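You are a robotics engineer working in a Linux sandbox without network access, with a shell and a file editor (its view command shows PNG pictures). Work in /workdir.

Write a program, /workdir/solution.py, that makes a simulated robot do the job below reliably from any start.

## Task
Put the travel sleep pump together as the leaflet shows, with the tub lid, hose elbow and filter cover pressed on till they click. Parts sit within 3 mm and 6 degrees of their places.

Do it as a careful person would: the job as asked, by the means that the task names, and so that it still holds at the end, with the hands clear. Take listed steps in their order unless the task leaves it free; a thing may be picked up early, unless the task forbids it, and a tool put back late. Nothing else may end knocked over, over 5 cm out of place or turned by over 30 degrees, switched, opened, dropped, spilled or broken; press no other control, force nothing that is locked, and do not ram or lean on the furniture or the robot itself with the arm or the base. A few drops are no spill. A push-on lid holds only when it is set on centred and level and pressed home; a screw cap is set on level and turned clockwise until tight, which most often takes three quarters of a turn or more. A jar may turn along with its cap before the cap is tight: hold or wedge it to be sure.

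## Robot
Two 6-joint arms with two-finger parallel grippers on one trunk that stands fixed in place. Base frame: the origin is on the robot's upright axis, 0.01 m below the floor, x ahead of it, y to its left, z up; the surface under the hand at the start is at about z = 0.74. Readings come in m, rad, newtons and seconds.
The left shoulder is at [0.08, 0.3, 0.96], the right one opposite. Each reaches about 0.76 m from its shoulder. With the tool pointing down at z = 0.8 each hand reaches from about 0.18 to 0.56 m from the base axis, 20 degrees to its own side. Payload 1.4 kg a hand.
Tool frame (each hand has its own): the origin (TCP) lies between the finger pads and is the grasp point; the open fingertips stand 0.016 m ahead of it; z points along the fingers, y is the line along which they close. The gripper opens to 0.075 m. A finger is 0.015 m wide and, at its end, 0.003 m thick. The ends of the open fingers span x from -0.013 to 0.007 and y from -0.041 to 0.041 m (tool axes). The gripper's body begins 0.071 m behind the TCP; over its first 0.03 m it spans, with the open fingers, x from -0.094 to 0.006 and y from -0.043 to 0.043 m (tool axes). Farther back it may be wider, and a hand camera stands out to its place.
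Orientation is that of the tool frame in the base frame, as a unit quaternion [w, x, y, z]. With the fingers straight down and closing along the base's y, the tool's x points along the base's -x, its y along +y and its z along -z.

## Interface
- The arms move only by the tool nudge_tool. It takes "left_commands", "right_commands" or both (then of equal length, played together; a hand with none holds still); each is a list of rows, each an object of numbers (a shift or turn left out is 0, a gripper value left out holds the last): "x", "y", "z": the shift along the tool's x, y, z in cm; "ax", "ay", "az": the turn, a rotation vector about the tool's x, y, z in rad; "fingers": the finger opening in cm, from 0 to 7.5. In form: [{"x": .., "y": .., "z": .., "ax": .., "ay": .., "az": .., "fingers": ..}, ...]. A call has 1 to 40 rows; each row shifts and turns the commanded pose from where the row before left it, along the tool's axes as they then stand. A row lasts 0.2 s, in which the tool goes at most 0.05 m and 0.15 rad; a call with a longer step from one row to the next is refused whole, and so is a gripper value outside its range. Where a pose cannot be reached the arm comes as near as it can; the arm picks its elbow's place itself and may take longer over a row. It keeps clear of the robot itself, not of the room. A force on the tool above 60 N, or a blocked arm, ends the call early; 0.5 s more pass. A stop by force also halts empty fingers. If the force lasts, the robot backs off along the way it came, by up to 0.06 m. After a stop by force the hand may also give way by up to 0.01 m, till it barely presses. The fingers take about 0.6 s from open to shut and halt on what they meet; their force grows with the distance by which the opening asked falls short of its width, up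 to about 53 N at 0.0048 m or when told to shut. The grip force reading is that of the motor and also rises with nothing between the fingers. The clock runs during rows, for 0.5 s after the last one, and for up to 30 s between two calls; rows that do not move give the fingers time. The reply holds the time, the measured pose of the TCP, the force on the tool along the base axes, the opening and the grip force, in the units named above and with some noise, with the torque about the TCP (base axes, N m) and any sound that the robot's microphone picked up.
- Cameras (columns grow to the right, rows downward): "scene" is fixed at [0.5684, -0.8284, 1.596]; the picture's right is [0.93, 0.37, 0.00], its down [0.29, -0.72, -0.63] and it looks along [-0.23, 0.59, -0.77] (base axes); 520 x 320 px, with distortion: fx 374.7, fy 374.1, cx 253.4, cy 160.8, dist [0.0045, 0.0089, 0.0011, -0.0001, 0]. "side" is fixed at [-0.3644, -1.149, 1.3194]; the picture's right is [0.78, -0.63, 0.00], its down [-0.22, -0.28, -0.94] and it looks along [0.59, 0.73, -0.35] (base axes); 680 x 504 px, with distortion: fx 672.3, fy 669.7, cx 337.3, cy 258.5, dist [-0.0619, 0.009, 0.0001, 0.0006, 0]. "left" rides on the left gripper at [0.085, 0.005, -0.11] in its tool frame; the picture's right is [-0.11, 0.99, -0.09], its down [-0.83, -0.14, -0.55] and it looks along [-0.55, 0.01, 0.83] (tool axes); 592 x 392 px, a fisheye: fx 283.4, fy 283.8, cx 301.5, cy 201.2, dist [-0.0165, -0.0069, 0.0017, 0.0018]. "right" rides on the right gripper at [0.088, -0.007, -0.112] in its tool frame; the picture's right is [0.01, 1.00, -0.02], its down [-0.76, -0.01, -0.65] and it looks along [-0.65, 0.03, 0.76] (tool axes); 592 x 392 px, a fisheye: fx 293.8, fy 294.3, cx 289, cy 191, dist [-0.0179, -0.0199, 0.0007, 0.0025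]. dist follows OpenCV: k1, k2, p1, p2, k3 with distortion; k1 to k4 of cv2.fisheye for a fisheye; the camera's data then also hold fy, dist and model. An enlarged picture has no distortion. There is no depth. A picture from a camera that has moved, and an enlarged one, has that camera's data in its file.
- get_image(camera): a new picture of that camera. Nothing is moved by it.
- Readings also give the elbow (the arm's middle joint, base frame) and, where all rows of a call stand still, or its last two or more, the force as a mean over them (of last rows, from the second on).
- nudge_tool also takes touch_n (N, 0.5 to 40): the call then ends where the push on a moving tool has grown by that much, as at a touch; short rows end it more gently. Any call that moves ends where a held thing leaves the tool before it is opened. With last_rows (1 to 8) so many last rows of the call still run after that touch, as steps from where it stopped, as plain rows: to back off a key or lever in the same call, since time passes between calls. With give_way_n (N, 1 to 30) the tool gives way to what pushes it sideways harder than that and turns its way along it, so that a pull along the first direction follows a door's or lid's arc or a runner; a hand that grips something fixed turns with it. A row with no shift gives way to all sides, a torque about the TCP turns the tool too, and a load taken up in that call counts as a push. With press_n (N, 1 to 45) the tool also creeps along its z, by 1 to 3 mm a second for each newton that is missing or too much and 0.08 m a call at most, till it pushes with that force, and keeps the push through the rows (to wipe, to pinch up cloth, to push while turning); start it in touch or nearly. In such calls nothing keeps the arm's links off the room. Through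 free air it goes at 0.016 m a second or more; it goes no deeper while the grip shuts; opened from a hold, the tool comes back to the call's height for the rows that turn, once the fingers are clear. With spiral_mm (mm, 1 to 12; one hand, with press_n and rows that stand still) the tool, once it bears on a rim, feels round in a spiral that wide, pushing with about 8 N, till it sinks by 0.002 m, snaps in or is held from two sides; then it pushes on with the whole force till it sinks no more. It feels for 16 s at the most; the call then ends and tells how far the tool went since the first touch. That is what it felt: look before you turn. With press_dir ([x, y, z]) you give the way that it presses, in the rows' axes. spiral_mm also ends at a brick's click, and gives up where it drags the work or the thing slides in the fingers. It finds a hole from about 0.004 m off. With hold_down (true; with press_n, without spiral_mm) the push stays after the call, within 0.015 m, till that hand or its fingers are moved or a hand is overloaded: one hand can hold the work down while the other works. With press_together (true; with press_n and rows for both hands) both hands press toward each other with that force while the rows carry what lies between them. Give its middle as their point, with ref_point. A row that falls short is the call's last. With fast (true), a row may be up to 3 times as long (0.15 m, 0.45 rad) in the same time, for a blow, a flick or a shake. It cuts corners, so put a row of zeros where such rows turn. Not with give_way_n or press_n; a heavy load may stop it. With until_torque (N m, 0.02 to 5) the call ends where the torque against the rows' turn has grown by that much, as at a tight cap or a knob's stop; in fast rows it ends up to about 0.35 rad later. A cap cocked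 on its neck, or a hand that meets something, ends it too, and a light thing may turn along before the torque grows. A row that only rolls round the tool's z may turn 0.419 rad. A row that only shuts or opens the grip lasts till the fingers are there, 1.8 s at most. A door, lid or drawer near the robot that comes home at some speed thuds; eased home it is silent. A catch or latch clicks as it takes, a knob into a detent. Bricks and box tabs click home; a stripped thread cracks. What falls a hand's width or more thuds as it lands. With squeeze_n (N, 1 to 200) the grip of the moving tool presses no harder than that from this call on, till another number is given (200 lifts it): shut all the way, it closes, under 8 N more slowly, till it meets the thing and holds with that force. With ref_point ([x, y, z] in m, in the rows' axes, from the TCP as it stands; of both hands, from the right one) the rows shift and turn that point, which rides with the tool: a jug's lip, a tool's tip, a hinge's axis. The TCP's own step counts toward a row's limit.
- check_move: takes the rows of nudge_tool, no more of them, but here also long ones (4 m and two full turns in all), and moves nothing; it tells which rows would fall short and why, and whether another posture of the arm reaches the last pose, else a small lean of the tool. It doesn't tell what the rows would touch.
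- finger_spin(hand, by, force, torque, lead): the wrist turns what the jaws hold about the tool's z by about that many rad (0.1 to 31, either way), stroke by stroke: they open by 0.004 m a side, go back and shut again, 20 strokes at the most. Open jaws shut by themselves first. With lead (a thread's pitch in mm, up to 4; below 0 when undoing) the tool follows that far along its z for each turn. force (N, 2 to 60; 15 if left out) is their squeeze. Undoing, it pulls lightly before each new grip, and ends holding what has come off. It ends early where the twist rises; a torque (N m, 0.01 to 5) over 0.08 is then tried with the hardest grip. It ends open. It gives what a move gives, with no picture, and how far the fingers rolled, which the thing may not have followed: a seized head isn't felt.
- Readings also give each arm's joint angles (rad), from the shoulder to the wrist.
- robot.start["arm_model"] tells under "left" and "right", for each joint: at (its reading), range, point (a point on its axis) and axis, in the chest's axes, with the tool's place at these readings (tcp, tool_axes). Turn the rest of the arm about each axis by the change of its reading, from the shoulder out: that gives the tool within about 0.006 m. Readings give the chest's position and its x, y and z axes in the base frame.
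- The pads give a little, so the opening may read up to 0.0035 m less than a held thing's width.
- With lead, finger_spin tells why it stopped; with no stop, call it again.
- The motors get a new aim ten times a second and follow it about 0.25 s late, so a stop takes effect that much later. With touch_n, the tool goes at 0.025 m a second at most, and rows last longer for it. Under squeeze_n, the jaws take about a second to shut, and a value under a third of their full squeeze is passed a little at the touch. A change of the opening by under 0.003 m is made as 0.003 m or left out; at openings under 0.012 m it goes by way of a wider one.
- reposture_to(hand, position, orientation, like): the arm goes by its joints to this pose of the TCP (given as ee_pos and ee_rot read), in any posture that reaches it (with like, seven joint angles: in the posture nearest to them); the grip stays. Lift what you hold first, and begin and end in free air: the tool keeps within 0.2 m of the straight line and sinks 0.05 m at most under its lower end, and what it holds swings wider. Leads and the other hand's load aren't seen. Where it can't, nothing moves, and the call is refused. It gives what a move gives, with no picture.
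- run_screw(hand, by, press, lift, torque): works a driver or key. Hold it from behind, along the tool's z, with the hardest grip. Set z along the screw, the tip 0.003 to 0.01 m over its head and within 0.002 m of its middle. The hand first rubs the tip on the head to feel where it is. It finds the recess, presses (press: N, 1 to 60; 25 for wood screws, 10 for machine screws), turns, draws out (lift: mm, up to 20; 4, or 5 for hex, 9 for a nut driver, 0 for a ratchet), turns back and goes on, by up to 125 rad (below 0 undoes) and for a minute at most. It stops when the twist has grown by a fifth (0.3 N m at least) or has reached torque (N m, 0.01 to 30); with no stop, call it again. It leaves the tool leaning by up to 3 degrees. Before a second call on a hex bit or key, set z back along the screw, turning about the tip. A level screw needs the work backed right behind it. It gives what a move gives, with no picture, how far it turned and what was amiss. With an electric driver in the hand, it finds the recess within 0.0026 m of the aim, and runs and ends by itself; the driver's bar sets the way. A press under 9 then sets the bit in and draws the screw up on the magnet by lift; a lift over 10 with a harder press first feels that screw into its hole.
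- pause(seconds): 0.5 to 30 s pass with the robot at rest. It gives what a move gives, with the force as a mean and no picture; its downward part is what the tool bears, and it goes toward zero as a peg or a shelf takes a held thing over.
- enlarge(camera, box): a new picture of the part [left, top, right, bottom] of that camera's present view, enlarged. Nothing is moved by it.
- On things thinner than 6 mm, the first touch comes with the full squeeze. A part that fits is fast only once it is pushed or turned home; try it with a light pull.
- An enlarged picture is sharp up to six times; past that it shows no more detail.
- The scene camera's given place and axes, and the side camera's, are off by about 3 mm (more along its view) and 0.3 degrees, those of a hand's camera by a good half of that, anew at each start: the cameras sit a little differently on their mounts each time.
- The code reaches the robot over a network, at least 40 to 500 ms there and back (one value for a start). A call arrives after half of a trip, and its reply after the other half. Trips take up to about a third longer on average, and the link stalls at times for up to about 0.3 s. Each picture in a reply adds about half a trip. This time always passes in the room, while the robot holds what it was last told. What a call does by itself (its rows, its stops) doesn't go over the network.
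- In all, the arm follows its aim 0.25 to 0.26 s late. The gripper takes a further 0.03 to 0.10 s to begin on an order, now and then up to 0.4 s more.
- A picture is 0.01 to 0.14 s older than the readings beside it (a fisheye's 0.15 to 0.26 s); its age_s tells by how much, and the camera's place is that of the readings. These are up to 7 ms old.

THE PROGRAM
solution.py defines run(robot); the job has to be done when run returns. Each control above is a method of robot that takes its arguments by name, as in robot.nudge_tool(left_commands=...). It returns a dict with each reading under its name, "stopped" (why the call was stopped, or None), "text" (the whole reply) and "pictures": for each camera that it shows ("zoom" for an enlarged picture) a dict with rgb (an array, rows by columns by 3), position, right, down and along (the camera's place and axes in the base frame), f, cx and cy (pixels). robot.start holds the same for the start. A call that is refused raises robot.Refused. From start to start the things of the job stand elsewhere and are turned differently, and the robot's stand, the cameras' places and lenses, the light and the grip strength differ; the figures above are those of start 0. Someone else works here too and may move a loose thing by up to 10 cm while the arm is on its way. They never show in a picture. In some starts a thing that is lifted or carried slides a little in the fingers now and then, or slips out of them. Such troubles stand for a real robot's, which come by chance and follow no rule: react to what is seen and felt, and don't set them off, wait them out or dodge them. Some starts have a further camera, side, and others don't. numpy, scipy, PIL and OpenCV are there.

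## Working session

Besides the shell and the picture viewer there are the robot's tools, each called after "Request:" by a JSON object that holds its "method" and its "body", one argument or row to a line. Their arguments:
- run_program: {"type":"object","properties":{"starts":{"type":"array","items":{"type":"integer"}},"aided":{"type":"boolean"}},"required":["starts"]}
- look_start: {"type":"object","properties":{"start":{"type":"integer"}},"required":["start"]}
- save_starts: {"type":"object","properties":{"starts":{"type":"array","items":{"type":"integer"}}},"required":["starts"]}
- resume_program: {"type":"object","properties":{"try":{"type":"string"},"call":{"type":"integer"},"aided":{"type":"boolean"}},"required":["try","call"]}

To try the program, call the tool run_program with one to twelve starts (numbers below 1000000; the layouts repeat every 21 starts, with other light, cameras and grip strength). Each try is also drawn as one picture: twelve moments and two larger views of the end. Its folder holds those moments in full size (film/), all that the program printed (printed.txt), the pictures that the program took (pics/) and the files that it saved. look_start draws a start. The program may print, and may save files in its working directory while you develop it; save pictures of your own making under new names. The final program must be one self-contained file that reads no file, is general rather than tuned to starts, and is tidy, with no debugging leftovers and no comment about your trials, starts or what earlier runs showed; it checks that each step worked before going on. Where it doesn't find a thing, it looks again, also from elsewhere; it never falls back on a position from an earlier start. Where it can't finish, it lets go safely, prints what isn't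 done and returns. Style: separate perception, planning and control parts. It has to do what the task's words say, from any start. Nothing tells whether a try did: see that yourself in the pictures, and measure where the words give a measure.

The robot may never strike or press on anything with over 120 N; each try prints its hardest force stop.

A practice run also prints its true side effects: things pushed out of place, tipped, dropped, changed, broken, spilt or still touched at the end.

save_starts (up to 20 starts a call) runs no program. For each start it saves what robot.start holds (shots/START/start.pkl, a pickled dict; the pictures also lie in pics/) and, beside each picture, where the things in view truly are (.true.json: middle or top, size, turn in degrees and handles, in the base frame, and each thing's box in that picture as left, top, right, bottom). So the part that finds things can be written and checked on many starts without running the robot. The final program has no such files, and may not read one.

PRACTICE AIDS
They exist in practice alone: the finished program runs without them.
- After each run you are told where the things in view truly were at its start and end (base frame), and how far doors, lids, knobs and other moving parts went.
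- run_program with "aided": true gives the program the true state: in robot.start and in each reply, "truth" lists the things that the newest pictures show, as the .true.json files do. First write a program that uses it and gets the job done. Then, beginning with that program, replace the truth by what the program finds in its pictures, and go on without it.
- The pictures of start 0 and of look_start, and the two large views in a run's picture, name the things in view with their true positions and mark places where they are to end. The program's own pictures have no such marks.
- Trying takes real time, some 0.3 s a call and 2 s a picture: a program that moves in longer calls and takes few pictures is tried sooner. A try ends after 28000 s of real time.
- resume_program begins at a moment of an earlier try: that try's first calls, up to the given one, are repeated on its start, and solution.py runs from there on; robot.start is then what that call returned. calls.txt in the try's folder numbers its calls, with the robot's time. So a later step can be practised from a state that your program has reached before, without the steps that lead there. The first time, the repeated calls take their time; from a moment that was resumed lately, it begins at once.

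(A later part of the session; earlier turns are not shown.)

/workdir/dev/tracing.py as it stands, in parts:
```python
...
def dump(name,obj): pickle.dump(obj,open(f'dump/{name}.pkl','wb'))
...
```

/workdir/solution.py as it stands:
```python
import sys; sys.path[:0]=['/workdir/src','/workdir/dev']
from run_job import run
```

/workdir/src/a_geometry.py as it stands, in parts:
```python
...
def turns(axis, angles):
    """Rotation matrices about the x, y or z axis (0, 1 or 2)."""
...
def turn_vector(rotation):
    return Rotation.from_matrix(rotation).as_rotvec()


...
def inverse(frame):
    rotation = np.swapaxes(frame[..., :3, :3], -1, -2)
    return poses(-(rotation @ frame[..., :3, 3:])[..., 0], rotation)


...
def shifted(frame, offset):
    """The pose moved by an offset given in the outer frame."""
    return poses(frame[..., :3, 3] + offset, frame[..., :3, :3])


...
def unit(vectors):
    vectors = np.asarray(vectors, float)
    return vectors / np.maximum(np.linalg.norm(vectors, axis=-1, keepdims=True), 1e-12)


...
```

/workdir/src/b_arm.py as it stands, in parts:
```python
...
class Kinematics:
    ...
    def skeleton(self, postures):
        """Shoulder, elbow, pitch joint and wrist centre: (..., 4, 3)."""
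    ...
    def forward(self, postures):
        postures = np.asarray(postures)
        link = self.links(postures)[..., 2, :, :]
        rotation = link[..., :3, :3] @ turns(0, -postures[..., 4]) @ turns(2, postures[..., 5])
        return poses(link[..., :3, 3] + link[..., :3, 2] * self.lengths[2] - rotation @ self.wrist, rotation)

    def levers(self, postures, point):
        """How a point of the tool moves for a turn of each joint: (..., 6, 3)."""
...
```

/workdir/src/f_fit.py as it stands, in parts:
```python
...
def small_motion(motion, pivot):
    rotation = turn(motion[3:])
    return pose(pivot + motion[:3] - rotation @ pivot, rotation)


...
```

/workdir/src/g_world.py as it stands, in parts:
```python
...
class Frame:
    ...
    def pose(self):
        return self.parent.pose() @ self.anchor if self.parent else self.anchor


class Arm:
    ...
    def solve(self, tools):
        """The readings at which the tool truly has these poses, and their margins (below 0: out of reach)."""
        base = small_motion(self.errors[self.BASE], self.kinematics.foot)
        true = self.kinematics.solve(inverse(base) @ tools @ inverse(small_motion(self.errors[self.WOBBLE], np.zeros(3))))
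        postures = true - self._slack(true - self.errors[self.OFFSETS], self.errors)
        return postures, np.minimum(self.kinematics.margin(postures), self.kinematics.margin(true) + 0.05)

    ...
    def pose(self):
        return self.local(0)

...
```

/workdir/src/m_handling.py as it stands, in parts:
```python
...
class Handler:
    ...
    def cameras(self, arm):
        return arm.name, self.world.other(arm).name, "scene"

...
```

```bash
cd /workdir && cat dev/tracing.py; ls runs/038_start79; grep -c SEEN runs/*/joints.txt | grep -v ':0' | tr '\n' ' '; grep SEEN runs/033_start79/joints.txt | head -3; grep -v SEEN runs/033_start79/joints.txt | head -3
```

```text
"""dev-only tracing: logs fits and calls, saves overlays"""
import sys,os; sys.path[:0]=['/workdir/src','/workdir/dev']
import h_eyes,l_driver
from n_survey import *
import i_search,time,pickle,copy
from viz import draw
np.set_printoptions(precision=1,suppress=True,linewidth=200)
LOG=open('trace.txt','w',buffering=1); os.makedirs('ov',exist_ok=True); N=[0,0]; LAST={}
JL=open('joints.txt','w',buffering=1)
def log(*a): print(*a,file=LOG)
def v6(v): return '[%.1f %.1f %.1f|%.1f %.1f %.1f]'%(*(v[:3]*1e3),*(v[3:]/DEG))
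def rel(a,b): d=inverse(a)@b; return v6(np.r_[d[:3,3],turn_vector(d[:3,:3])])
_l=Eyes._learn
def _learn(self,fit,*a): LAST['fit']=fit; LAST['doubt']=a[0]; return _l(self,fit,*a)
Eyes._learn=_learn
_m=Eyes.measure
def measure(self,picture,name,*a,**k):
    cam=self.world.cameras[picture.camera].pose(); bl=self.blocks(name)
    b=self.world.body(name); ok=_m(self,picture,name,*a,**k); f=LAST['fit']; N[0]+=1
    if not ok or f.support<.65: dump(f'f{N[0]}',(pack(picture),name,b.scale,b.pose,bl,LAST['doubt'],f.support))
    log(f'  fit{N[0]} {picture.camera} {name} sup {f.support:.2f} shown {f.shown:.2f} {v6(f.vector)} r{f.all_round:.2f} c{colour_share(picture,f) if f.shown else 0:.2f}', '' if ok else 'REJECT')
    if ok and name==PUMP and picture.camera in HANDS: print('SEEN',picture.camera,*np.round(np.r_[self.world.arms[picture.camera].posture,(inverse(cam)@f.body.pose)[:3].ravel(),b.scale,f.shown],5),file=JL)
    keep=picture.pose; picture.pose=cam
    cv2.imwrite(f'ov/{N[0]}.jpg',draw(picture,[f.body],bl,300,f'{N[0]} {picture.camera} {f.support:.2f}')); picture.pose=keep
    return ok
Eyes.measure=measure
_s=Driver._note
def _note(self,r):
        _s(self,r); f=sys._getframe(1); arm=f.f_locals['arm']; who=[]
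        while f and len(who)<2:
            if f.f_code.co_name not in('follow','move','_send'): who.append(f.f_code.co_name)
            f=f.f_back
        kin=arm.kinematics; q=arm.posture; L=kin.levers(q,np.zeros(3)); T0=kin.forward(q); ax=np.array([turn_vector(kin.forward(q+1e-4*np.eye(6)[i])[:3,:3]@T0[:3,:3].T)/1e-4 for i in range(6)])
        tau=L@self.force(arm)+ax@np.array(r[arm.name+'_moment']); print(r['clock'],arm.name,'<'.join(who),*np.round(np.r_[q,kin.solve(self.aims[arm]),tau,self.force(arm),L[:,2]],4),file=JL)
        t=arm.read_tool(r); w=self.world; held=w.held_by(arm); extra=''
        if held and PUMP in w.things:
            p=next(p for p in PARTS if p.name==held); B=w.body(held).pose; S=w.nearest_seat(p,B)
            if gap(S,B)[0]<.1: extra='seat'+rel(S,B)
        snd=[l for l in r['text'].split('\n') if not l.startswith(('left_','right_','chest','clock')) and 'joints allow' not in l]
        log(f"t{r['clock']:.0f} {arm.name[0]} {'<'.join(who)} z{(arm.pose()[2,3]-(w.table_height() if PUMP in w.things else 0))*1e3:.1f}",'e(%.0f %.0f %.0f)'%tuple((t[:3,3]-self.aims[arm][:3,3])*1e3),'F(%.0f %.0f %.0f)'%tuple(self.force(arm)),f"o{arm.opening*1e3:.1f}",extra,*snd)
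Driver._note=_note

os.makedirs('dump',exist_ok=True)
def pack(pic):
    p=copy.copy(pic); p.rgb=cv2.imencode('.png',pic.rgb)[1]; return p
def dump(name,obj): pickle.dump(obj,open(f'dump/{name}.pkl','wb'))
_c=Finder._claims
def _claims(self,name,views,any_face,blocks):
    t=time.process_time(); C=_c(self,name,views,any_face,blocks); L=sorted(C,key=lambda c:-sum(c.votes))
    L=L[:1]+[c for c in L[1:] if not alike(c.body,L[0].body)][:1]
    log(f'  search {name} {len(views)} views {len(any_face)}st {time.process_time()-t:.1f}s',*[f'{(np.array(c.votes)*100).round().astype(int)} at {(c.body.pivot()*1e3).round().astype(int)}' for c in L])
    return C
Finder._claims=_claims
_f=Finder.find
def find(self,names,views,*a,**k):
    ok=_f(self,names,views,*a,**k)
    if not ok and not a: N[1]+=1; log('  MISS',names,N[1]); dump(f's{N[1]}',(self.world,names,[[(pack(p),ar) for p,ar in v.shots] for v in views]))
    return ok
Finder.find=find
calls.txt
dump
film
film.png
joints.txt
ov
pics
printed.txt
solution.py
trace.txt
runs/028_start44/joints.txt:64 runs/028_start46/joints.txt:59 runs/028_start47/joints.txt:71 runs/028_start48/joints.txt:78 runs/030_start49/joints.txt:45 runs/030_start51/joints.txt:58 runs/030_start52/joints.txt:35 runs/030_start53/joints.txt:56 runs/031_start54/joints.txt:70 runs/031_start55/joints.txt:55 runs/031_start56/joints.txt:57 runs/031_start57/joints.txt:59 runs/032_start58/joints.txt:16 runs/032_start59/joints.txt:63 runs/032_start60/joints.txt:65 runs/032_start61/joints.txt:48 runs/032_start62/joints.txt:79 runs/032_start63/joints.txt:57 runs/032_start70/joints.txt:50 runs/032_start72/joints.txt:55 runs/033_start79/joints.txt:52 runs/033_start82/joints.txt:28 runs/033_start83/joints.txt:62 runs/033_start93/joints.txt:58 runs/035_start82/joints.txt:4 SEEN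 left 0.46542 0.08945 1.69674 1.3543 0.00834 0.461 0.02855 0.99955 0.00914 -0.46478 0.83785 -0.02892 0.54513 0.12524 0.54515 -0.00791 -0.8383 0.50526 1.03103 0.65769
SEEN right -0.7051 0.07873 1.69905 1.36444 -0.00878 -0.69875 -0.30542 0.94655 0.10375 0.30248 0.7491 0.17158 0.63985 0.0677 0.58784 0.27315 -0.76147 0.56843 1.03175 0.4
SEEN left -0.84758 0.69354 1.0576 1.17557 -0.11481 0.52331 0.98528 0.16144 0.05616 0.13895 0.0738 -0.69815 0.71214 -0.09815 0.15417 -0.69751 -0.69979 0.31088 1.03151 0.59615
9.3 left travel<view -0.8481 0.694 1.0572 1.175 -0.1152 0.5219 -0.8494 0.6953 1.0566 1.1746 -0.118 0.528 -0.2634 0.2246 0.7835 0.753 -0.0923 -0.1311 -2.5 1.8 -0.3 -0.0 -0.4352 -0.2663 -0.0145 0.0026 0.0004
14.9 left travel<view -0.8289 0.8856 0.5457 1.3001 0.1795 -1.7811 -0.8306 0.88 0.5592 1.2989 0.1857 -1.7907 -0.0705 0.9849 1.7752 1.9171 -0.0268 0.3439 -5.2 5.8 -2.5 -0.0 -0.5452 -0.3407 -0.1064 -0.0117 -0.0187
21.7 left travel<view -0.5198 0.8656 0.7916 1.1123 -0.4223 1.6416 -0.5202 0.8616 0.8024 1.1054 -0.4254 1.6437 0.1106 -0.0082 -0.2671 -0.3255 0.0792 0.0957 1.4 -0.6 0.0 -0.0 -0.542 -0.3409 -0.0917 -0.0261 0.0172
```

```bash
cd /workdir && cat src/a_geometry.py src/h_eyes.py dev/run_job.py
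```

```text
import contextlib
import functools
import itertools
import math

import cv2
import numpy as np
from scipy import ndimage, optimize, spatial
from scipy.spatial.transform import Rotation

# ======================================================================================
# Geometry: poses are 4 x 4 matrices, lengths are metres.
# ======================================================================================

MM = 0.001
DEG = math.pi / 180
UP = np.array([0.0, 0.0, 1.0])


def pose(position=(0, 0, 0), rotation=None):
    result = np.eye(4)
    result[:3, 3] = position
    if rotation is not None:
        result[:3, :3] = rotation
    return result


def poses(positions, rotations):
    result = np.zeros(rotations.shape[:-2] + (4, 4))
    result[..., :3, :3], result[..., :3, 3], result[..., 3, 3] = rotations, positions, 1
    return result


def turns(axis, angles):
    """Rotation matrices about the x, y or z axis (0, 1 or 2)."""
    first, second = (axis + 1) % 3, (axis + 2) % 3
    result = np.zeros(np.shape(angles) + (3, 3))
    result[..., axis, axis] = 1
    result[..., first, first] = result[..., second, second] = np.cos(angles)
    result[..., second, first] = np.sin(angles)
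    result[..., first, second] = -result[..., second, first]
    return result


def turn(vector):
    """The rotation matrix of a rotation vector."""
    return cv2.Rodrigues(np.asarray(vector, float))[0]


def turn_vector(rotation):
    return Rotation.from_matrix(rotation).as_rotvec()


def level_pose(position, heading):
    return pose(position, turn([0, 0, heading]))


def heading_of(frame):
    return math.atan2(frame[1, 0], frame[0, 0])


def inverse(frame):
    rotation = np.swapaxes(frame[..., :3, :3], -1, -2)
    return poses(-(rotation @ frame[..., :3, 3:])[..., 0], rotation)


def apply(frame, points):
    """Points carried by a pose, or by each of several."""
    if frame.ndim == 2:
        return np.asarray(points) @ frame[:3, :3].T + frame[:3, 3]
    return points @ np.swapaxes(frame[..., :3, :3], -1, -2) + frame[..., None, :3, 3]


def shifted(frame, offset):
    """The pose moved by an offset given in the outer frame."""
    return poses(frame[..., :3, 3] + offset, frame[..., :3, :3])


def gap(first, second):
    """Distance and angle between two poses."""
    return (float(np.linalg.norm(first[:3, 3] - second[:3, 3])),
            float(np.linalg.norm(turn_vector(first[:3, :3].T @ second[:3, :3]))))


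def blend(first, second, share):
    rotation = first[:3, :3] @ turn(share * turn_vector(first[:3, :3].T @ second[:3, :3]))
    return pose(first[:3, 3] + share * (second[:3, 3] - first[:3, 3]), rotation)


def unit(vectors):
    vectors = np.asarray(vectors, float)
    return vectors / np.maximum(np.linalg.norm(vectors, axis=-1, keepdims=True), 1e-12)


def wrap(angle):
    return (angle + math.pi) % (2 * math.pi) - math.pi
from g_world import *  # build: drop

NO_BLOCKS = np.zeros((0, 6, 4))
LEAST_SUPPORT = 0.5     # the share of a thing's contour that has to lie on edges for it to count as seen
CLEAR_SUPPORT = 0.68    # a fit with less may confirm a belief, but not shift it
LEAST_SHOWN = 0.2
MOST_SURPRISE = 40      # in squared standard deviations


class Eyes:
    """Takes pictures and lets the world learn from what they show."""

    def __init__(self, robot, world):
        self.robot, self.world = robot, world
        self.lenses = {camera: Picture(data) for camera, data in robot.start["pictures"].items()}
        self.casts = {camera: lens.colour_cast() for camera, lens in self.lenses.items()}

    def take(self, camera, box=None):
        if box is None:
            picture = Picture(self.robot.get_image(camera=camera)["pictures"][camera])
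        else:
            picture = Picture(self.robot.enlarge(camera=camera, box=[float(side) for side in box])["pictures"]["zoom"])
        if camera in HANDS:
            arm = self.world.arms[camera]
            self.world.move_arm(arm, arm.kinematics.solve(picture.pose @ inverse(arm.mount)))
        picture.camera, picture.cast, picture.pose = camera, self.casts[camera], self.world.cameras[camera].pose()
        picture.screens = np.vstack([arm.blocks() for arm in self.world.arms.values()])
        return picture

    def lens(self, camera):
        self.lenses[camera].pose = self.world.cameras[camera].pose()
        return self.lenses[camera]

    def close_up(self, camera, points, border):
        """An enlarged picture of these points with a border around them."""
        lens = self.lens(camera)
        pixels = np.clip(lens.project(points), 0, lens.size)
        low, high = pixels.min(axis=0), pixels.max(axis=0)
        border = border * lens.focal[0] / np.linalg.norm(points.mean(axis=0) - lens.pose[:3, 3])
        half = np.minimum(np.maximum((high - low) / 2 + border, lens.size / 12), (190, lens.size[1] / 2))
        middle = np.clip((low + high) / 2, half, lens.size - half)
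        return self.take(camera, [*(middle - half), *(middle + half)])

    def blocks(self, without=None):
        """The bulk of all that may hide a thing."""
        return np.vstack([arm.blocks() for arm in self.world.arms.values()]
                         + [self.world.body(name).blocks() for name, thing in self.world.things.items()
                            if name != without])

    def share_in_view(self, camera, name):
        return len(Contour(self.lens(camera), self.world.body(name), self.blocks(name), 100).points) / 100

    def _learn(self, fit, doubt, rates, eye, radius):
        """Hands a fit to the filter, unless it is too weak or too far from what was expected."""
        if fit.shown < LEAST_SHOWN or fit.support < LEAST_SUPPORT:
            return False
        if fit.support + 3 * min(fit.all_round, 0.05) < CLEAR_SUPPORT and np.linalg.norm(fit.vector[:3]) > 1.5 * MM:
            return False
        information = fit.information + np.linalg.inv(spread(0.1, 1))
        motion = np.linalg.solve(information, (fit.information + np.linalg.inv(doubt)) @ fit.vector)
        sight = np.pad(fit.pivot - eye, (0, 3))
        noise = (np.linalg.inv(information) + np.outer(sight, sight) * (0.15 * MM / radius) ** 2
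                 + spread(0.15 * MM + 0.0003 * np.linalg.norm(sight), 0.25 * MM / radius))
        if surprise(motion, self.world.doubt(rates) + noise) > MOST_SURPRISE:
            return False
        self.world.learn(rates, motion, noise)
        return True

    def measure(self, picture, name, doubt=None):
        """Fits a thing to a picture; tells whether it was seen where it should be."""
        picture.pose = self.world.cameras[picture.camera].pose()
        body, rates = self.world.body(name), self.world.seen_rates(name, picture.camera)
        if doubt is None:
            doubt = 2 * self.world.doubt(rates) + spread(0.7 * MM, 0.5 * DEG)
        fit = Fit([(picture, body, self.blocks(name))], doubt)
        return self._learn(fit, doubt, rates, picture.pose[:3, 3], body.shape.radius)

    def look_at(self, name, cameras):
        """Measures a thing with those of the cameras that face it. Tells whether any saw it; None if none could."""
        seen = []
        for camera in cameras:
            if camera in self.lenses and self.share_in_view(camera, name) > LEAST_SHOWN:
                seen.append(self.measure(self.close_up(camera, self.world.body(name).points(), 20 * MM), name))
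        return any(seen) if seen else None

    def find_own_fingers(self, hand):
        """Measures how the hand's camera truly sits, by where it sees the fingertips."""
        arm, camera = self.world.arms[hand], self.world.cameras[hand]
        shape = fingertip_shape(arm.opening)
        picture = self.close_up(hand, apply(arm.pose(), shape.points), 8 * MM)
        picture.pose = camera.pose()
        pivot = arm.pose()[:3, 3]
        rates = self.world.rates(arm, pivot) - self.world.rates(camera, pivot)
        doubt = 2 * self.world.doubt(rates)
        fit = Fit([(picture, Body(shape, 1.0, arm.pose()), NO_BLOCKS)], doubt, pivot)
        return self._learn(fit, doubt, rates, picture.pose[:3, 3], shape.radius)
from tracing import *
import o_job,traceback,resource
from o_job import *
EV=[]
def say(*a): s=' '.join(map(str,a)); log('##',s); EV.append(s)
def short(n): return n.replace(' filter','').split()[-1][:4]
def tilt(T): return math.degrees(math.acos(min(1,-T[2,2])))*(1 if T[2,0]<0 else -1)
def wrapm(cls,name,pre=None,post=None):
    f=getattr(cls,name)
    def g(self,*a,**k):
        if pre: pre(self,*a,**k)
        r=f(self,*a,**k)
        if post: post(self,r,*a,**k)
        return r
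    setattr(cls,name,g)
J=[None]; CALLS=[0]
def pre_step(self,part):
    J[0]=self; d=self.driver
    dump(f'state{CALLS[0]}',dict(world=self.world,aims={a.name:t for a,t in d.aims.items()},clicks=d.clicks,undone=len(self.undone),table=self.survey.table,casts=self.eyes.casts,lenses=self.eyes.lenses if not os.path.exists('dump/world.pkl') else None))
    if not os.path.exists('dump/world.pkl'): dump('world',self.world); dump('lenses',self.eyes.lenses)
    log(f'== step {part.name} call {CALLS[0]} cpu {time.process_time():.0f}')
wrapm(Job,'_step',pre_step,lambda s,r,p: r and log('## HOME',p.name))
wrapm(Job,'_recover',lambda s,p,t: say('!',f'[{CALLS[0]}]',str(t)[:110]))
def post_legs(self,L):
    s=short(self.part.name)+' '+'+'.join(f'{l.arm.name[0].upper()}{l.width*1e3:.0f}({tilt(l.start.body.pose@l.grasp):.0f},{tilt(l.end.body.pose@l.grasp):.0f}){l.cost:.1f}' for l in L)
    log('## route',s,*([ 'short %.1f'%(L[0].short*1e3),'tcp',L[0].grasp[:3,3]*1e3] if L else []))
    if len(L)!=1: EV.append(f'{short(self.part.name)}x{len(L)}')
wrapm(Router,'legs',None,post_legs)
wrapm(Misfit,'__init__',None,lambda s,r,w,p: LAST.get('mf')!=(t:=rel(s.seat,w.body(p.name).pose)) and (LAST.update(mf=t),log('## misfit',t,'p%.1f'%(s.proud*1e3))))
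wrapm(Handler,'push',None,lambda s,r,p,*a: say('push',short(p.name),'%.1f'%(Misfit(s.world,p).proud*1e3)))
class Counting:
    def __init__(s,r): s._r=r; s.start=r.start; s.Refused=r.Refused
    def __getattr__(s,n):
        f=getattr(s._r,n)
        def g(**k): CALLS[0]+=1; return f(**k)
        return g
def run(robot):
    try: o_job.run(Counting(robot))
    except Exception: print(traceback.format_exc()[-900:])
    print('; '.join(EV)); print('cpu %.0f mem %d calls %d'%(time.process_time(),resource.getrusage(0).ru_maxrss//1024,CALLS[0]))
def restore(robot,folder,call):
    S=pickle.load(open(f'/workdir/runs/{folder}/dump/state{call}.pkl','rb')); CALLS[0]=call
    robot=Counting(robot); robot.start=robot.pause(seconds=.5)
    j=Job.__new__(Job); j.robot=robot; j.random=np.random.default_rng(1); w=j.world=S['world']
    for a in w.arms.values(): a.bulk=Bulk(a.mount)
    e=j.eyes=Eyes.__new__(Eyes); e.robot=robot; e.world=w; e.casts=S['casts']; e.lenses=pickle.load(open(f'/workdir/runs/{folder}/dump/lenses.pkl','rb'))
    d=j.driver=Driver(robot,w,j.random); d.aims={w.arms[k]:v for k,v in S['aims'].items()}; d.clicks=S['clicks']
    j.survey,j.handler=Survey(w,e,d,j.random),Handler(w,e,d,j.random); j.survey.table=S['table']; j.undone=PARTS[-S['undone']:]; j.pushes=0; j.felt=False
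    return j
def resume(robot,folder,call,parts=9,do=None):
    j=restore(robot,folder,call)
    try:
        if do: do(j)
        else:
            for _ in range(min(parts,len(j.undone))): j._fit(j.undone[0]); j.undone.pop(0)
    except Exception: print(traceback.format_exc()[-500:])
    print('; '.join(EV))
```

```bash
cd /workdir && cat runs/038_start79/solution.py; cat > dev/kin3.py <<'EOF'
import sys,glob,pickle; sys.path[:0]=['/workdir/src','/workdir/dev']
from h_eyes import *
np.set_printoptions(precision=1,suppress=True,linewidth=200)
def load():
    out=[]
    for f in sorted(glob.glob('/workdir/runs/03[0-3]*/joints.txt')):
        d=f.rsplit('/',1)[0]; S=sorted(glob.glob(d+'/dump/state*.pkl'),key=lambda s:int(s.split('state')[-1][:-4]))
        if not S: continue
        w=pickle.load(open(S[-1],'rb'))['world']
        for h in HANDS:
            R=np.array([[float(x) for x in l.split()[2:]] for l in open(f) if l.startswith('SEEN '+h)])
            if len(R)<8: continue
            C=np.tile(np.eye(4),(len(R),1,1)); C[:,:3]=R[:,6:18].reshape(-1,3,4); C[:,:3,3]*=(w.scale/R[:,18])[:,None]
            for c in C: u,_,v=np.linalg.svd(c[:3,:3]); c[:3,:3]=u@v
            a=w.arms[h]
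            out.append(dict(name=d[-11:]+h[0],q=R[:,:6],C=C,shown=R[:,19],kin=a.kinematics,mount=w.cameras[h].anchor,P=w.things[PUMP].pose(),err=a.errors.copy()))
    return out
if __name__=='__main__':
    D=load(); pickle.dump(D,open('/workdir/view/kin3.pkl','wb'))
    for d in D: print(d['name'],len(d['q']),d['err'][:6]/DEG,d['err'][12:15]*1e3,'bend %.0f..%.0f'%(d['q'][:,2].min()/DEG,d['q'][:,2].max()/DEG))
EOF
OPENBLAS_NUM_THREADS=1 python dev/kin3.py
```

```text
import sys; sys.path[:0]=['/workdir/src','/workdir/dev']
from run_job import *
def do(j):
    part=PARTS[2]; w=j.world; h=j.handler; d=j.driver
    leg=Router(w,part,j.random).legs()[0]; h.pick(part,leg); arm=leg.arm
    d.park(w.other(arm))
    q0=np.array([21.06,56,41.45,70,14.51,-54.27])*DEG; T0=arm.frames(q0)[0]; out=np.array([math.cos(q0[0]),math.sin(q0[0]),0])
    d.travel(arm,arm.solve(shifted(T0,-.15*out))[0])
    for r in (-.15,-.1,-.06,-.03,-.015,0,.01,0,-.03,-.06,-.15):
        d.follow(arm,[arm.solve(shifted(T0,r*out))[0]],.5)
        R=j.robot.get_image(camera='right'); t=[x for x in R['truth'] if x['name']=='tub seal'][0]
        print(r,(np.array(t.get('middle') or t.get('centre') or t.get('center') or t.get('position') or t.get('at') or t['pos'])-w.body('tub seal').pivot())*1e3,arm.posture/DEG,(arm.kinematics.posture(np.array(d.reply['right_joint angles']))-arm.posture)/DEG)
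def run(robot): resume(robot,'033_start79',247,do=do)
030_start49l 30 [-0.  -0.3 -0.   3.1  0.9 -1.1] [ 9.3 -0.2 -3.9] bend 43..115
030_start49r 15 [-1.  -0.6 -0.1 -0.1  3.   0.9] [-1.2 -2.6 -2.6] bend 34..103
030_start51l 35 [-0.2  0.3 -0.7  4.7  0.6 -1.3] [10.8  2.8 -6.6] bend 42..106
030_start51r 23 [ 0.2  0.2 -0.1 -0.2 -0.3 -1.4] [-2.4  1.4 -2.1] bend 38..94
030_start52l 17 [ 1.2 -0.3  0.5  2.6 -3.   1.9] [ 1.5  0.5 -1.1] bend 56..137
030_start52r 18 [-0.6 -0.2  0.2  2.5  0.9  1.9] [ 3.7 -0.9 -1.2] bend 55..96
030_start53l 24 [ 0.5 -0.   0.6 -2.5 -1.7  2.6] [-4.5  1.5 -2. ] bend 40..100
030_start53r 32 [-0.5 -0.2  0.3  0.6  0.8  1. ] [ 6.  -0.3 -1. ] bend 41..102
031_start54l 34 [ 0.3  0.1  0.1  1.6 -2.2 -2.2] [ 9.   3.  -1.5] bend 41..108
031_start54r 36 [ 0.4  0.2  0.1 -2.2 -0.8 -0.6] [-7.1 -1.7 -1.2] bend 41..107
031_start55l 23 [ 0.3 -1.3  1.1 -5.5 -1.8  0.3] [-9.9  2.7  0.5] bend 62..106
031_start55r 32 [-0.1 -0.1  0.3 -2.8 -0.7  0.8] [-4.1  2.6 -1.3] bend 41..117
031_start56l 30 [ 0.6  0.1  0.4  1.  -1.7 -1.9] [ 4.8 -2.4 -1.5] bend 43..98
031_start56r 27 [ 0.6 -0.4  0.5 -1.4 -2.6 -2.9] [-4.6  1.1 -0.4] bend 57..110
031_start57l 28 [ 1.2  0.   0.2  2.7 -2.4 -3.1] [12.   4.  -5.2] bend 42..97
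031_start57r 31 [-0.  -1.6  1.9 -5.4  0.9  3.3] [-10.4  -2.3   1.7] bend 40..102
032_start58l 8 [ 0.2  0.8 -0.6  3.1  1.7 -2.5] [-1.9 -2.7 -2. ] bend 49..97
032_start58r 8 [-0.1  0.9 -0.5  4.5  0.5 -5.8] [ 4.5 -1.9 -2.9] bend 28..97
032_start59l 31 [-0.5  0.6 -0.8  4.   2.5  2.7] [13.2 -4.2 -7.2] bend 35..142
032_start59r 32 [ 0.4  0.3 -0.1 -1.1 -1.9  0.7] [-3.9  1.1 -2.2] bend 32..119
032_start60l 31 [ 0.4  0.7 -0.7  1.5 -0.6  0.5] [-4.9  0.2 -3.2] bend 48..112
032_start60r 34 [ 0.8  0.2 -1.8  7.2 -0.3 -3.9] [ 12.   -0.7 -10.7] bend 32..136
032_start61l 23 [ 0.1  0.1 -0.6  2.2  0.6 -1.4] [ 2.5  0.4 -1.4] bend 51..91
032_start61r 25 [-0.1 -0.2  0.7  1.2 -0.   2.5] [ 3.8  0.2 -0.5] bend 41..107
032_start62l 42 [ 0.8  0.5 -0.1  2.6 -0.7 -6.5] [ 7.8  2.5 -5. ] bend 33..125
032_start62r 37 [-0.2 -0.   0.1 -0.   0.8  0.8] [-0.3 -3.2 -0.7] bend 62..104
032_start63l 30 [-0.5 -0.  -0.2 -2.8  0.3 -1.7] [ 4.1  1.6 -0.8] bend 33..122
032_start63r 27 [-0.2 -0.9  0.4 -4.9  0.1  2.6] [-6.  -3.7  0.2] bend 68..108
032_start70l 28 [-0.  -0.1  0.1  2.9  1.  -1.4] [10.1  0.5 -3.3] bend 46..101
032_start70r 22 [-0.8  0.1  0.3 -0.4  2.9  1.4] [-0.7 -2.9 -1.6] bend 38..95
032_start72l 27 [-0.4  0.1  0.8  3.9  0.4 -1.7] [14.3  3.2 -5. ] bend 37..140
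032_start72r 28 [ 0.1  0.2 -0.1 -0.1 -0.4 -1.6] [-3.   0.3 -2.4] bend 50..114
033_start79l 29 [-0.1  0.9 -0.3  3.   1.8 -2.3] [ 7.  -0.5 -0.3] bend 31..97
033_start79r 23 [ 0.  -0.4  0.3  4.3  0.2 -6. ] [16.3  3.1 -3.3] bend 48..100
033_start82r 21 [ 0.1 -0.1  0.7  1.2 -0.2  2.8] [ 5.8 -2.5 -2.3] bend 50..131
033_start83l 27 [ 1.2  0.   0.2  2.6 -0.9 -6.6] [ 5.4  2.4 -6.8] bend 48..110
033_start83r 35 [-0.   0.2  0.6 -0.4  0.8  0.7] [-0.8 -1.3 -1.4] bend 56..146
033_start93l 31 [-0.5 -0.3 -0.1  4.2  0.5 -1.7] [13.8 -1.4 -4.9] bend 35..122
033_start93r 27 [-0.   0.2  0.  -0.  -0.3 -1.7] [-4.2 -3.3 -0.7] bend 40..103
```

```bash
cd /workdir && cat > dev/kin4.py <<'EOF'
from kin3 import *
D=pickle.load(open('/workdir/view/kin3.pkl','rb'))
W=np.array([-0.04,0,-0.1])
def jac(kin,q):
    tool,links=kin.forward(q),kin.links(q); side=links[...,0,:3,1]
    ax=np.stack([UP+0*side,side,side,side,-links[...,2,:3,0],tool[...,:3,2]],-2)
    return np.swapaxes(np.concatenate([kin.levers(q,np.zeros(3)),ax],-1),-1,-2)
def model(kin,q,e,kind,h):
    true=q+e[:6]+e[6:12]*kin.levers(q,W)[...,2]
    if kind!='old':
        w=np.r_[0,0,0,e[3:6]]
        J=jac(kin,q); need=-(J[:,:3]@w)*h.get('share',1)
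        if kind=='three':
            A=J[:,:3,:3]; c=(np.swapaxes(A,1,2)@np.linalg.solve(A@np.swapaxes(A,1,2)+h.get('lam',0)**2*np.eye(3),need[...,None]))[...,0]; c=np.pad(c,((0,0),(0,3)))
        elif kind=='six':
            A=J*np.array([1,1,1,*[h.get('wr',1)]*3])[:,None]; c=(np.swapaxes(A,1,2)@np.linalg.solve(A@np.swapaxes(A,1,2)+h.get('lam',0)**2*np.eye(6),np.pad(need,((0,0),(0,3)))[...,None]))[...,0]
        elif kind=='exact':
            T=kin.forward(true); T[:,:3,3]+=h.get('share',1)*(kin.forward(true-w)-T)[:,:3,3]; c=kin.solve(T)-true
        if 'clip' in h: c=c*np.minimum(1,h['clip']/np.maximum(1e-9,np.abs(c).max(1)))[:,None]
        true=true+c
    return kin.forward(true)
def fit(d,kind,h,sp=None):
    S=np.r_[[h.get('off',.02)]*3,.06,.05,.05,1e-4,.03,.03,.08,.08,1e-4,[.03]*3,.02,.02,.05,[.5*MM]*3,[.15*DEG]*3]
    q,C,kin=d['q'],d['C'],d['kin']
    def raw(x):
        e=x*S; T=model(kin,q,e,kind,h); P=small_motion(e[12:18],d['P0'][:3,3])@d['P0']; M=small_motion(e[18:24],np.zeros(3))@d['mount']
        Tt=P@inverse(C)@inverse(M)
        return np.c_[(Tt-T)[:,:3,3]/MM,Rotation.from_matrix(Tt[:,:3,:3]@np.swapaxes(T[:,:3,:3],1,2)).as_rotvec()/(.3*DEG)]
    r=optimize.least_squares(lambda x:np.r_[raw(x).ravel()/1.2,x],np.zeros(24),loss='soft_l1',f_scale=3,max_nfev=12)
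    return r.cost,r.x*S,raw(r.x)
def prep(d):
    kin=d['kin']; e=d['err']; P=small_motion(e[12:18],kin.foot)@model(kin,d['q'],e,'old',{})@d['mount']@d['C']
    p=P[:,:3,3]; n=(np.linalg.norm(p[:,None]-p,axis=2)<.008).sum(1); k=np.linalg.norm(p-p[n.argmax()],axis=1)<.03
    d['P0']=P[n.argmax()]; d['q'],d['C']=d['q'][k],d['C'][k]
for d in D: prep(d)
B=[d for d in D if abs(d['err'][3])>2.5*DEG and len(d['q'])>15]
def score(kind,**h):
    c=np.array([fit(d,kind,h)[0] for d in B]); print(kind,h,'%.0f'%c.sum(),c.round().astype(int)); return c
if __name__=='__main__':
    print([d['name'][-3:] for d in B])
    score('old'); score('old',off=.1)
    for kind in('three','six'):
        for lam in(.01,.03,.05,.1): score(kind,lam=lam)
        for clip in(.05,.1,.15,.2,.3): score(kind,clip=clip)
    for clip in(.1,.15,.2,1): score('exact',clip=clip)
EOF
cd dev && time OPENBLAS_NUM_THREADS=1 python kin4.py
```

```text
['49l', '51l', '52l', '52r', '55l', '55r', '57l', '57r', '59l', '60r', '62l', '63l', '63r', '70l', '72l', '79l', '79r', '83l', '93l']
old {} 854 [ 31  62  14   7  16  36  23  86  36 280  30  59  13  20  15  24  59  15  28]
old {'off': 0.1} 847 [ 31  62  14   7  16  36  23  84  35 279  30  59  13  20  15  24  58  15  28]
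three {'lam': 0.01} 2186 [ 94 166  56  30  62  51  86 190 248 446 107  94  48  93  59  91 106  71  88]
three {'lam': 0.03} 2156 [ 92 165  55  30  61  50  86 187 241 442 105  93  47  90  57  89 105  70  88]
three {'lam': 0.05} 2094 [ 88 161  53  30  59  50  85 180 227 434 102  92  46  86  54  87 105  68  87]
three {'lam': 0.1} 1850 [ 73 140  44  28  52  50  81 161 177 394  91  84  41  69  46  76 102  61  79]
three {'clip': 0.05} 1737 [ 94  83  56  30  32  50  91 133 154 315 107  87  36  71  56  84  98  71  88]
three {'clip': 0.1} 2176 [ 94 167  56  30  62  51  86 177 249 446 107  94  48  93  59  91 106  71  88]
three {'clip': 0.15} 2190 [ 94 167  56  30  62  51  86 191 249 446 107  94  48  93  59  91 106  71  88]
three {'clip': 0.2} 2190 [ 94 167  56  30  62  51  86 191 249 446 107  94  48  93  59  91 106  71  88]
three {'clip': 0.3} 2190 [ 94 167  56  30  62  51  86 191 249 446 107  94  48  93  59  91 106  71  88]
six {'lam': 0.01} 2049 [ 86 162  37  28  56  55  73 196 226 417 105  90  39  93  55  84 106  56  82]
six {'lam': 0.03} 1920 [ 81 151  35  28  55  53  72 181 201 391 101  85  38  85  51  80 103  55  74]
six {'lam': 0.05} 1763 [ 74 132  32  26  54  54  70 161 179 358  94  79  36  75  48  76  96  54  64]
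six {'lam': 0.1} 1549 [ 66 104  27  23  49  60  67 140 157 321  79  74  33  62  42  69  79  49  48]
six {'clip': 0.05} 1562 [ 61  76  38  30  52  50  52 121 176 281  99  67  53  66  47  77  76  91  50]
six {'clip': 0.1} 1821 [ 83 125  38  28  56  56  82 148 182 319 106  93  45  89  54  83 106  56  73]
six {'clip': 0.15} 1981 [ 87 163  38  28  56  56  74 198 200 352 106  91  40 107  55  85 107  56  84]
six {'clip': 0.2} 2022 [ 87 163  38  28  56  56  74 198 222 383 106  91  40  95  56  85 107  56  84]
six {'clip': 0.3} 2065 [ 87 163  38  28  56  56  74 198 230 418 106  91  40  95  56  85 107  56  84]
exact {'clip': 0.1} 1844 [ 83 130  38  29  55  55  85 153 184 316 106  94  48  90  54  87 107  56  73]
exact {'clip': 0.15} 1971 [ 87 161  38  29  55  55  75 197 199 348 106  92  40  96  56  91 106  56  83]
exact {'clip': 0.2} 2031 [ 87 161  38  29  55  55  75 197 232 381 106  92  40  96  57  85 106  56  83]
exact {'clip': 1} 2129 [ 87 161  38  29  55  55  75 197 240 472 106  92  40  96  57  85 106  56  83]
real	1m38.226s
user	1m37.845s
sys	0m0.049s
```

```bash
cd /workdir/dev && cat > kin5.py <<'EOF'
from kin4 import *
for d in D:
    if len(d['q'])<15: continue
    q,C=d['q'],d['C']; k=q[:,2]>62*DEG
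    e=fit(dict(d,q=q[k],C=C[k]),'old',{})[1]
    kin=d['kin']; T=model(kin,q,e,'old',{}); P=small_motion(e[12:18],d['P0'][:3,3])@d['P0']; M=small_motion(e[18:24],np.zeros(3))@d['mount']; Tt=P@inverse(C)@inverse(M)
    sk=kin.skeleton(q); u=unit(sk[:,2]-sk[:,0]); r=((Tt-T)[:,:3,3]*u).sum(1)/MM
    o=np.argsort(q[:,2]); o=o[~k[o]]
    print(d['name'][-3:],'%.1f'%(e[3]/DEG),' '.join('%.0f:%.1f'%(q[i,2]/DEG,r[i]) for i in o[:9]))
EOF
OPENBLAS_NUM_THREADS=1 python kin5.py
```

```text
49l 3.3 43:-1.2 48:0.1 51:-0.1 53:-0.2 58:1.1 58:1.2 58:1.1 59:-0.2 61:0.1
49r 0.0 34:0.1 34:-0.0 42:0.1 42:-0.8 43:-0.8 45:-0.2 47:-0.7 48:-0.0 48:-0.7
51l 3.7 42:-3.7 42:-9.0 42:-8.9 42:-8.9 52:-0.8 55:-4.5 56:-0.5 57:-0.6 60:-2.1
51r -0.3 38:-0.3 45:-0.4 49:-1.1 51:-1.4 51:-1.5 52:-1.4 54:-1.1 55:-1.0 56:-0.7
52l 2.8 56:0.2
52r 2.5 55:-0.6 58:0.1
53l -2.3 40:-0.3 40:-0.4 44:-0.4 47:-0.2 50:0.6 50:0.8 50:0.7 51:-0.6 53:0.0
53r 1.1 41:0.3 41:0.3 42:-0.2 42:0.2 42:0.6 43:0.4 43:0.7 44:0.2 46:0.2
54l 1.7 41:-0.0 46:0.1 51:-1.2 56:0.4 56:-0.1 59:0.0
54r -2.4 41:-0.5 41:-0.8 42:-1.0 43:-0.9 44:-1.0 46:-0.7 47:-0.7 48:-0.6 49:-0.8
55l -5.2 
55r -3.0 41:-1.4 41:-1.8 41:-1.8 42:-1.5 45:-0.1 50:-1.3 53:-0.6 54:-0.5 56:-0.6
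56l 0.8 43:-2.4 45:-1.5 45:-2.1 45:-2.4 45:-2.7 46:-3.3 47:-2.2 47:-2.7 47:-2.1
56r -1.8 57:-0.9 61:-0.9 61:-0.6
57l 2.5 42:-2.5 42:-2.1 50:-2.0 50:-2.0 50:-2.0 51:-0.9 52:-1.3 57:-1.4 58:-1.0
57r -4.5 40:3.8 41:4.4 41:3.6 41:3.5 42:4.5 45:3.1 46:3.9 48:2.1 48:2.5
59l 4.1 35:-5.4 41:-2.8 44:0.5 44:-2.2 45:0.3 45:0.0 45:0.3 47:-2.0 49:-0.0
59r -1.5 32:-0.5 38:-0.6 39:0.0 42:-0.6 46:-0.0 46:-0.2 47:0.3 47:0.2 47:0.2
60l 1.6 48:0.4 52:-0.0 52:1.2
60r 5.2 32:-16.4 34:-12.2 38:-14.3 41:-12.7 41:-1.5 41:-0.9 42:-9.3 42:-1.0 43:-8.6
61l 1.9 51:0.5 55:0.8 56:-0.3 58:0.1 59:0.0 60:0.3 60:-0.1 61:0.3
61r 1.1 41:-1.3 42:-1.8 46:-0.3 50:-0.4 58:-0.2 58:-0.9 60:0.5 60:-1.0
62l 2.8 33:-5.5 45:1.1
62r -0.1 62:0.3
63l -2.6 33:3.3 33:3.1 33:3.0 39:-2.6 41:-0.7 43:-0.2 43:-0.2 43:-0.1 45:-0.4
63r -4.9 
70l 2.7 46:-1.5 46:-2.0 47:-2.4 47:-1.4 47:-1.4 48:-1.7 48:-1.8 49:-1.8 49:-1.7
70r -0.6 38:0.2 41:0.2 45:0.5 45:0.1 46:0.8 47:0.7 49:0.5 51:0.6 52:0.5
72l 3.8 37:-0.1
72r 0.1 50:-0.7 51:-0.8 53:0.1 53:-1.0
79l 2.4 31:-3.1 45:-1.2 61:-2.3
79r 3.5 48:-8.7 49:-5.1 52:-6.5 52:-6.1 52:-7.0 55:-1.5 56:-5.2
82r 1.2 50:1.1 57:-0.5 58:-0.7 60:-0.5
83l 2.6 48:1.0 48:-0.3 50:0.7 52:0.4 54:0.2 55:0.4 56:0.1
83r -0.3 56:0.0 57:-0.0
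93l 4.0 35:-3.6 47:-3.4
93r 0.3 40:-0.2 43:0.1 45:-0.7 47:0.4 48:-0.2 49:0.1 50:-0.4 62:0.2
```

```bash
cd /workdir/dev && cat > kin6.py <<'EOF'
from kin4 import *
for d in D:
    if d['name'][-3:] not in sys.argv: continue
    q,C=d['q'],d['C']; k=q[:,2]>62*DEG
    e=fit(dict(d,q=q[k],C=C[k]),'old',{})[1]
    kin=d['kin']; T=model(kin,q,e,'old',{}); P=small_motion(e[12:18],d['P0'][:3,3])@d['P0']; M=small_motion(e[18:24],np.zeros(3))@d['mount']; Tt=P@inverse(C)@inverse(M)
    print(d['name'],e[:6]/DEG,P[:3,3]*1e3); last=None
    for i in np.argsort(q[:,2]):
        if last is not None and np.abs(q[i]-last).max()<.08: continue
        last=q[i]; Z=turns(2,q[i,0]).T; R=kin.forward(q[i])
        print(i,(q[i]/DEG).round().astype(int),'lean %.0f'%(q[i,1:4].sum()/DEG-180),'res',Z@(Tt-T)[i,:3,3]/MM,Z@turn_vector(Tt[i,:3,:3]@T[i,:3,:3].T)/DEG,'vs read',Z@(Tt[i]-R)[:3,3]/MM)
EOF
OPENBLAS_NUM_THREADS=1 python kin6.py 60r 51l
```

```text
030_start51l [ 0.1 -0.   0.5  3.7  0.4 -1.4] [474.4  83.8 717.3]
17 [-34  54  42  66   1  -7] lean -18 res [-3.6 -1.8 -0.9] [-0.   0.1  0.2] vs read [-23.2  -1.  -11.4]
18 [ 12  56  42  80 -50  -4] lean -2 res [-8.6 -0.9 -2.5] [ 0.1  0.4 -0.1] vs read [-21.7  -0.1  -7.1]
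13 [-34  53  52  59   4 -22] lean -16 res [-0.7  0.2 -0.3] [ 0. -0.  0.] vs read [-20.8   1.  -10.5]
22 [ -1  51  55  76 -11 110] lean 2 res [-4.   0.1 -2.2] [-0.   0.4  0. ] vs read [-24.7   2.3  -9.8]
11 [-34  53  56  56   4 -22] lean -16 res [-0.6  0.1  0.2] [ 0.  -0.1  0. ] vs read [-21.1   0.9  -9.8]
33 [  2  47  60  73 -23 112] lean 1 res [-2.  -0.9 -0.8] [-0.1  0.1 -0.1] vs read [-22.5   1.4  -8.9]
34 [  7  54  61  71 -25 -92] lean 6 res [-1.9 -1.3 -1. ] [-0.   0.2 -0.2] vs read [-17.9   0.4  -7.6]
32 [ -1  45  64  75  -7 111] lean 4 res [ 0.2 -0.9 -0.2] [ 0.  -0.2 -0.2] vs read [-20.3   1.2  -6.4]
28 [ -1  46  65  72 -22 105] lean 3 res [-0.8  0.1 -0.6] [-0.2 -0.1  0. ] vs read [-21.6   2.2  -7.2]
10 [-38  46  67  45   8 -25] lean -22 res [-0.5 -0.4 -0.6] [-0.  -0.1 -0.1] vs read [-21.1   0.4 -12.7]
3 [-20  37  70  61 -11  95] lean -13 res [-0.3 -0.3 -0.1] [0.  0.3 0. ] vs read [-21.    1.7 -11.6]
23 [  2  41  71  50 -21  58] lean -18 res [-0.3 -0.9  0.4] [-0.1 -0.  -0. ] vs read [-21.6   0.5 -11.2]
9 [-38  48  71  39   8 -25] lean -22 res [ 0.2  0.2 -0.3] [0.  0.1 0. ] vs read [-21.2   1.  -12.3]
21 [ -2  41  72  69  -6 107] lean 2 res [-0.  -0.7  0.2] [ 0.  -0.1 -0.1] vs read [-20.9   1.4  -6.1]
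2 [-28  30  73  68   5 -20] lean -10 res [-1.   1.1 -0. ] [-0.2  0.1  0.3] vs read [-19.7   1.7  -5.8]
24 [ -2  42  73  56 -22  99] lean -9 res [-0.2 -0.2  0.2] [-0.1  0.1 -0. ] vs read [-21.8   1.9 -10.6]
30 [  1  39  74  59 -26 112] lean -8 res [-0.1  1.9  0.2] [-0.1  0.2  0.2] vs read [-21.    4.2 -11. ]
31 [ -4  28  80  69   2 110] lean -4 res [-0.1  0.6  0.8] [0.  0.1 0.2] vs read [-20.    2.5  -6.9]
26 [ -2  31  83  48   5 -24] lean -19 res [ 0.4  0.4 -0.4] [-0.2  0.1  0.1] vs read [-19.6   1.1  -9.7]
27 [ -2  31  88  35 -22  68] lean -26 res [0.4 1.9 0.4] [-0.1  0.1  0.2] vs read [-20.7   3.4 -14.4]
0 [-18  16  89  75   0 -17] lean -1 res [0.3 0.4 0.8] [-0.   0.1  0.1] vs read [-17.4   0.9  -0.4]
15 [ 16  32  91  67 -54 -88] lean 10 res [ 0.1 -0.1 -0.3] [-0.1 -0.1 -0.1] vs read [-9.7  0.8 -5.4]
4 [ -38   20   92   60    8 -108] lean -8 res [-0.2  1.1 -0.6] [-0.1  0.2  0.2] vs read [-18.7   3.   -9.6]
5 [  1  35  92  64 -45 -57] lean 12 res [-0.2 -0.7 -0.2] [ 0.1 -0.1 -0.2] vs read [-12.3   0.1  -2. ]
29 [  6  20 106  20 -30 113] lean -33 res [ 0.7 -0.7  0.6] [-0.1  0.   0.1] vs read [-17.6   1.6 -18.7]
032_start60r [-0.  -0.1  0.4  5.2 -0.6 -4.2] [ 471.5 -138.   719.5]
19 [ 27  63  32  72 -22  74] lean -13 res [-16.    8.6  -3.8] [0.4 0.5 0.3] vs read [-44.8   6.1 -14.9]
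13 [  28   65   34   76    3 -103] lean -5 res [-13.2   8.8   2.3] [ 0.4 -0.8  0.5] vs read [-35.8   7.9  -7.2]
12 [  28   65   38   72    3 -103] lean -4 res [-13.9   9.7  -3.4] [0.2 0.5 0.5] vs read [-36.8   8.8 -12.5]
17 [ 27  61  41  66 -21  74] lean -12 res [-12.6   8.3  -2.1] [0.4 0.3 0.5] vs read [-42.    5.8 -12.8]
6 [ 24  60  41  69 -12  70] lean -11 res [-2.7  9.   3.6] [ 0.2 -0.2  0.4] vs read [-31.9   6.1  -5.9]
11 [  28   61   43   71    3 -103] lean -4 res [-11.7   8.8  -2.8] [0.1 0.3 0.5] vs read [-34.5   7.9 -11.8]
8 [ 23  58  43  67 -11  70] lean -11 res [-10.5   6.4   5.4] [ 0.1 -0.4  0.4] vs read [-39.8   3.4  -4.4]
18 [ 27  61  44  62 -22  75] lean -13 res [-11.5   6.6  -2. ] [0.3 0.4 0.3] vs read [-41.2   4.1 -13.3]
7 [ 24  58  44  67 -12  70] lean -11 res [-10.4   6.1   5.1] [ 0.1 -0.4  0.4] vs read [-39.7   3.2  -4.5]
22 [ 35  55  48  69 -20 -96] lean -9 res [-6.8  4.9 -2.7] [0.3 0.4 0.2] vs read [-26.1   3.9 -12.1]
21 [ 35  55  52  64 -19 -96] lean -9 res [-5.2  6.1 -2.1] [0.4 0.2 0.4] vs read [-25.2   5.1 -11.6]
16 [  28   52   55   68    0 -103] lean -5 res [-6.1  4.  -1.6] [-0.2  0.2  0.3] vs read [-28.5   3.2 -10.4]
15 [  28   53   61   61    0 -103] lean -5 res [-4.7  1.6 -0.9] [0. 0. 0.] vs read [-27.7   0.8  -9.5]
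2 [  15   42   68   62   12 -107] lean -8 res [-1.6 -0.6  0.1] [-0.1 -0.  -0.1] vs read [-24.6  -1.5  -9.8]
3 [  61   44   78   71  -53 -104] lean 13 res [-0.2 -0.6 -1. ] [ 0.1 -0.  -0.1] vs read [-11.2  -0.7  -4.3]
30 [ 25  33  81  55   3 -13] lean -11 res [-0.1  0.6 -0. ] [-0.1  0.1  0. ] vs read [-25.4  -4.3  -4.8]
23 [-26  48  84  69  61  45] lean 21 res [-0.5  0.6 -0.1] [ 0.1 -0.1  0.1] vs read [-15.5  -1.3   0.3]
1 [10 21 89 65  3 52] lean -5 res [-0.4  0.5  0.7] [-0.   0.   0.2] vs read [-27.4  -3.3  -2.2]
0 [23  3 92 85  0 23] lean -0 res [ 0.5 -0.2  1.1] [ 0.  -0.1  0. ] vs read [-23.7  -5.    3. ]
33 [-33  28 106  56  67  77] lean 10 res [0.7 0.3 0. ] [ 0.1 -0.  -0. ] vs read [-13.4  -0.4  -2.6]
28 [-29   1 136  55  41  55] lean 12 res [ 0.2 -0.2 -0.1] [-0.1 -0.1 -0.1] vs read [-20.1  -2.9   2.4]
```

```bash
cd /workdir/dev && cat > kin7.py <<'EOF'
from kin4 import *
def model2(kin,q,e,h):
    true=q+e[:6]+e[6:12]*kin.levers(q,W)[...,2]
    ref=np.array([0,.073,1.698,1.377,0,0]); c=-h.get('share',1)*e[:6]@kin.levers(ref,np.zeros(3))+e[24:27]
    A=jac(kin,q); dq=(np.swapaxes(A,1,2)@np.linalg.solve(A@np.swapaxes(A,1,2)+h.get('lam',0)**2*np.eye(6),np.tile(np.pad(c,(0,3)),(len(q),1))[...,None]))[...,0]
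    f=np.minimum(1,h['clip']/np.maximum(1e-9,np.linalg.norm(dq,ord=h.get('ord',np.inf),axis=1)))**h.get('pow',1)
    if h.get('lin'): return kin.forward(true+dq*f[:,None]),c
    return shifted(kin.forward(true),c*f[:,None]),c
def fit2(d,h):
    S=np.r_[[.02]*3,.06,.05,.05,1e-4,.03,.03,.08,.08,1e-4,[.03]*3,.02,.02,.05,[.5*MM]*3,[.15*DEG]*3,[h.get('c',.005)]*3]
    q,C,kin=d['q'],d['C'],d['kin']
    def raw(x):
        e=x*S; T=model2(kin,q,e,h)[0]; P=small_motion(e[12:18],d['P0'][:3,3])@d['P0']; M=small_motion(e[18:24],np.zeros(3))@d['mount']
        Tt=P@inverse(C)@inverse(M)
        return np.c_[(Tt-T)[:,:3,3]/MM,Rotation.from_matrix(Tt[:,:3,:3]@np.swapaxes(T[:,:3,:3],1,2)).as_rotvec()/(.3*DEG)]
    x0=np.zeros(27); x0[:6]=d['err'][:6]/S[:6]
    r=optimize.least_squares(lambda x:np.r_[raw(x).ravel()/1.2,x],x0,loss='soft_l1',f_scale=3,max_nfev=12)
    return r.cost,r.x*S,raw(r.x),model2(kin,q,r.x*S,h)[1]
B=[d for d in B if d['name'][-3:] in '49l 51l 55r 57l 57r 59l 60r 62l 63l 70l 72l 79l 79r 93l'.split()]
def score2(**h):
    c=np.array([fit2(d,h)[0] for d in B]); print(h,'%.0f'%c.sum(),c.round().astype(int))
if __name__=='__main__':
    print([d['name'][-3:] for d in B])
    for clip in(9,.1,.15,.2,.25,.3): score2(clip=clip)
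    for clip in(.15,.2,.25): score2(clip=clip,lin=1)
    score2(clip=9,lam=.03,lin=1)
EOF
time OPENBLAS_NUM_THREADS=1 python kin7.py
```

```text
['49l', '51l', '55r', '57l', '57r', '59l', '60r', '62l', '63l', '70l', '72l', '79l', '79r', '93l']
{'clip': 9} 787 [ 31  62  36  23  86  35 280  30  59  20  15  24  59  28]
{'clip': 0.1} 471 [ 31  26  36  21  34  29 158  15  28  18  15  22  23  16]
{'clip': 0.15} 457 [ 30  21  36  20  36  27 150  15  27  20  15  22  21  16]
{'clip': 0.2} 471 [ 31  22  36  23  41  27 153  16  29  20  15  22  20  17]
{'clip': 0.25} 586 [ 31  62  36  23  86  27 165  16  33  20  15  24  20  28]
{'clip': 0.3} 683 [ 31  62  36  23  86  28 183  30  59  20  15  24  59  28]
{'clip': 0.15, 'lin': 1} 452 [ 31  21  32  20  35  27 150  18  27  17  15  22  21  16]
{'clip': 0.2, 'lin': 1} 521 [ 31  22  32  21  91  27 157  20  28  18  15  23  20  17]
{'clip': 0.25, 'lin': 1} 583 [ 31  24  32  21  91  27 175  22  62  18  15  23  21  21]
{'clip': 9, 'lam': 0.03, 'lin': 1} 635 [ 33  27  35  22  79  31 222  25  53  17  15  24  26  25]
real	0m32.855s
user	0m32.781s
sys	0m0.056s
```

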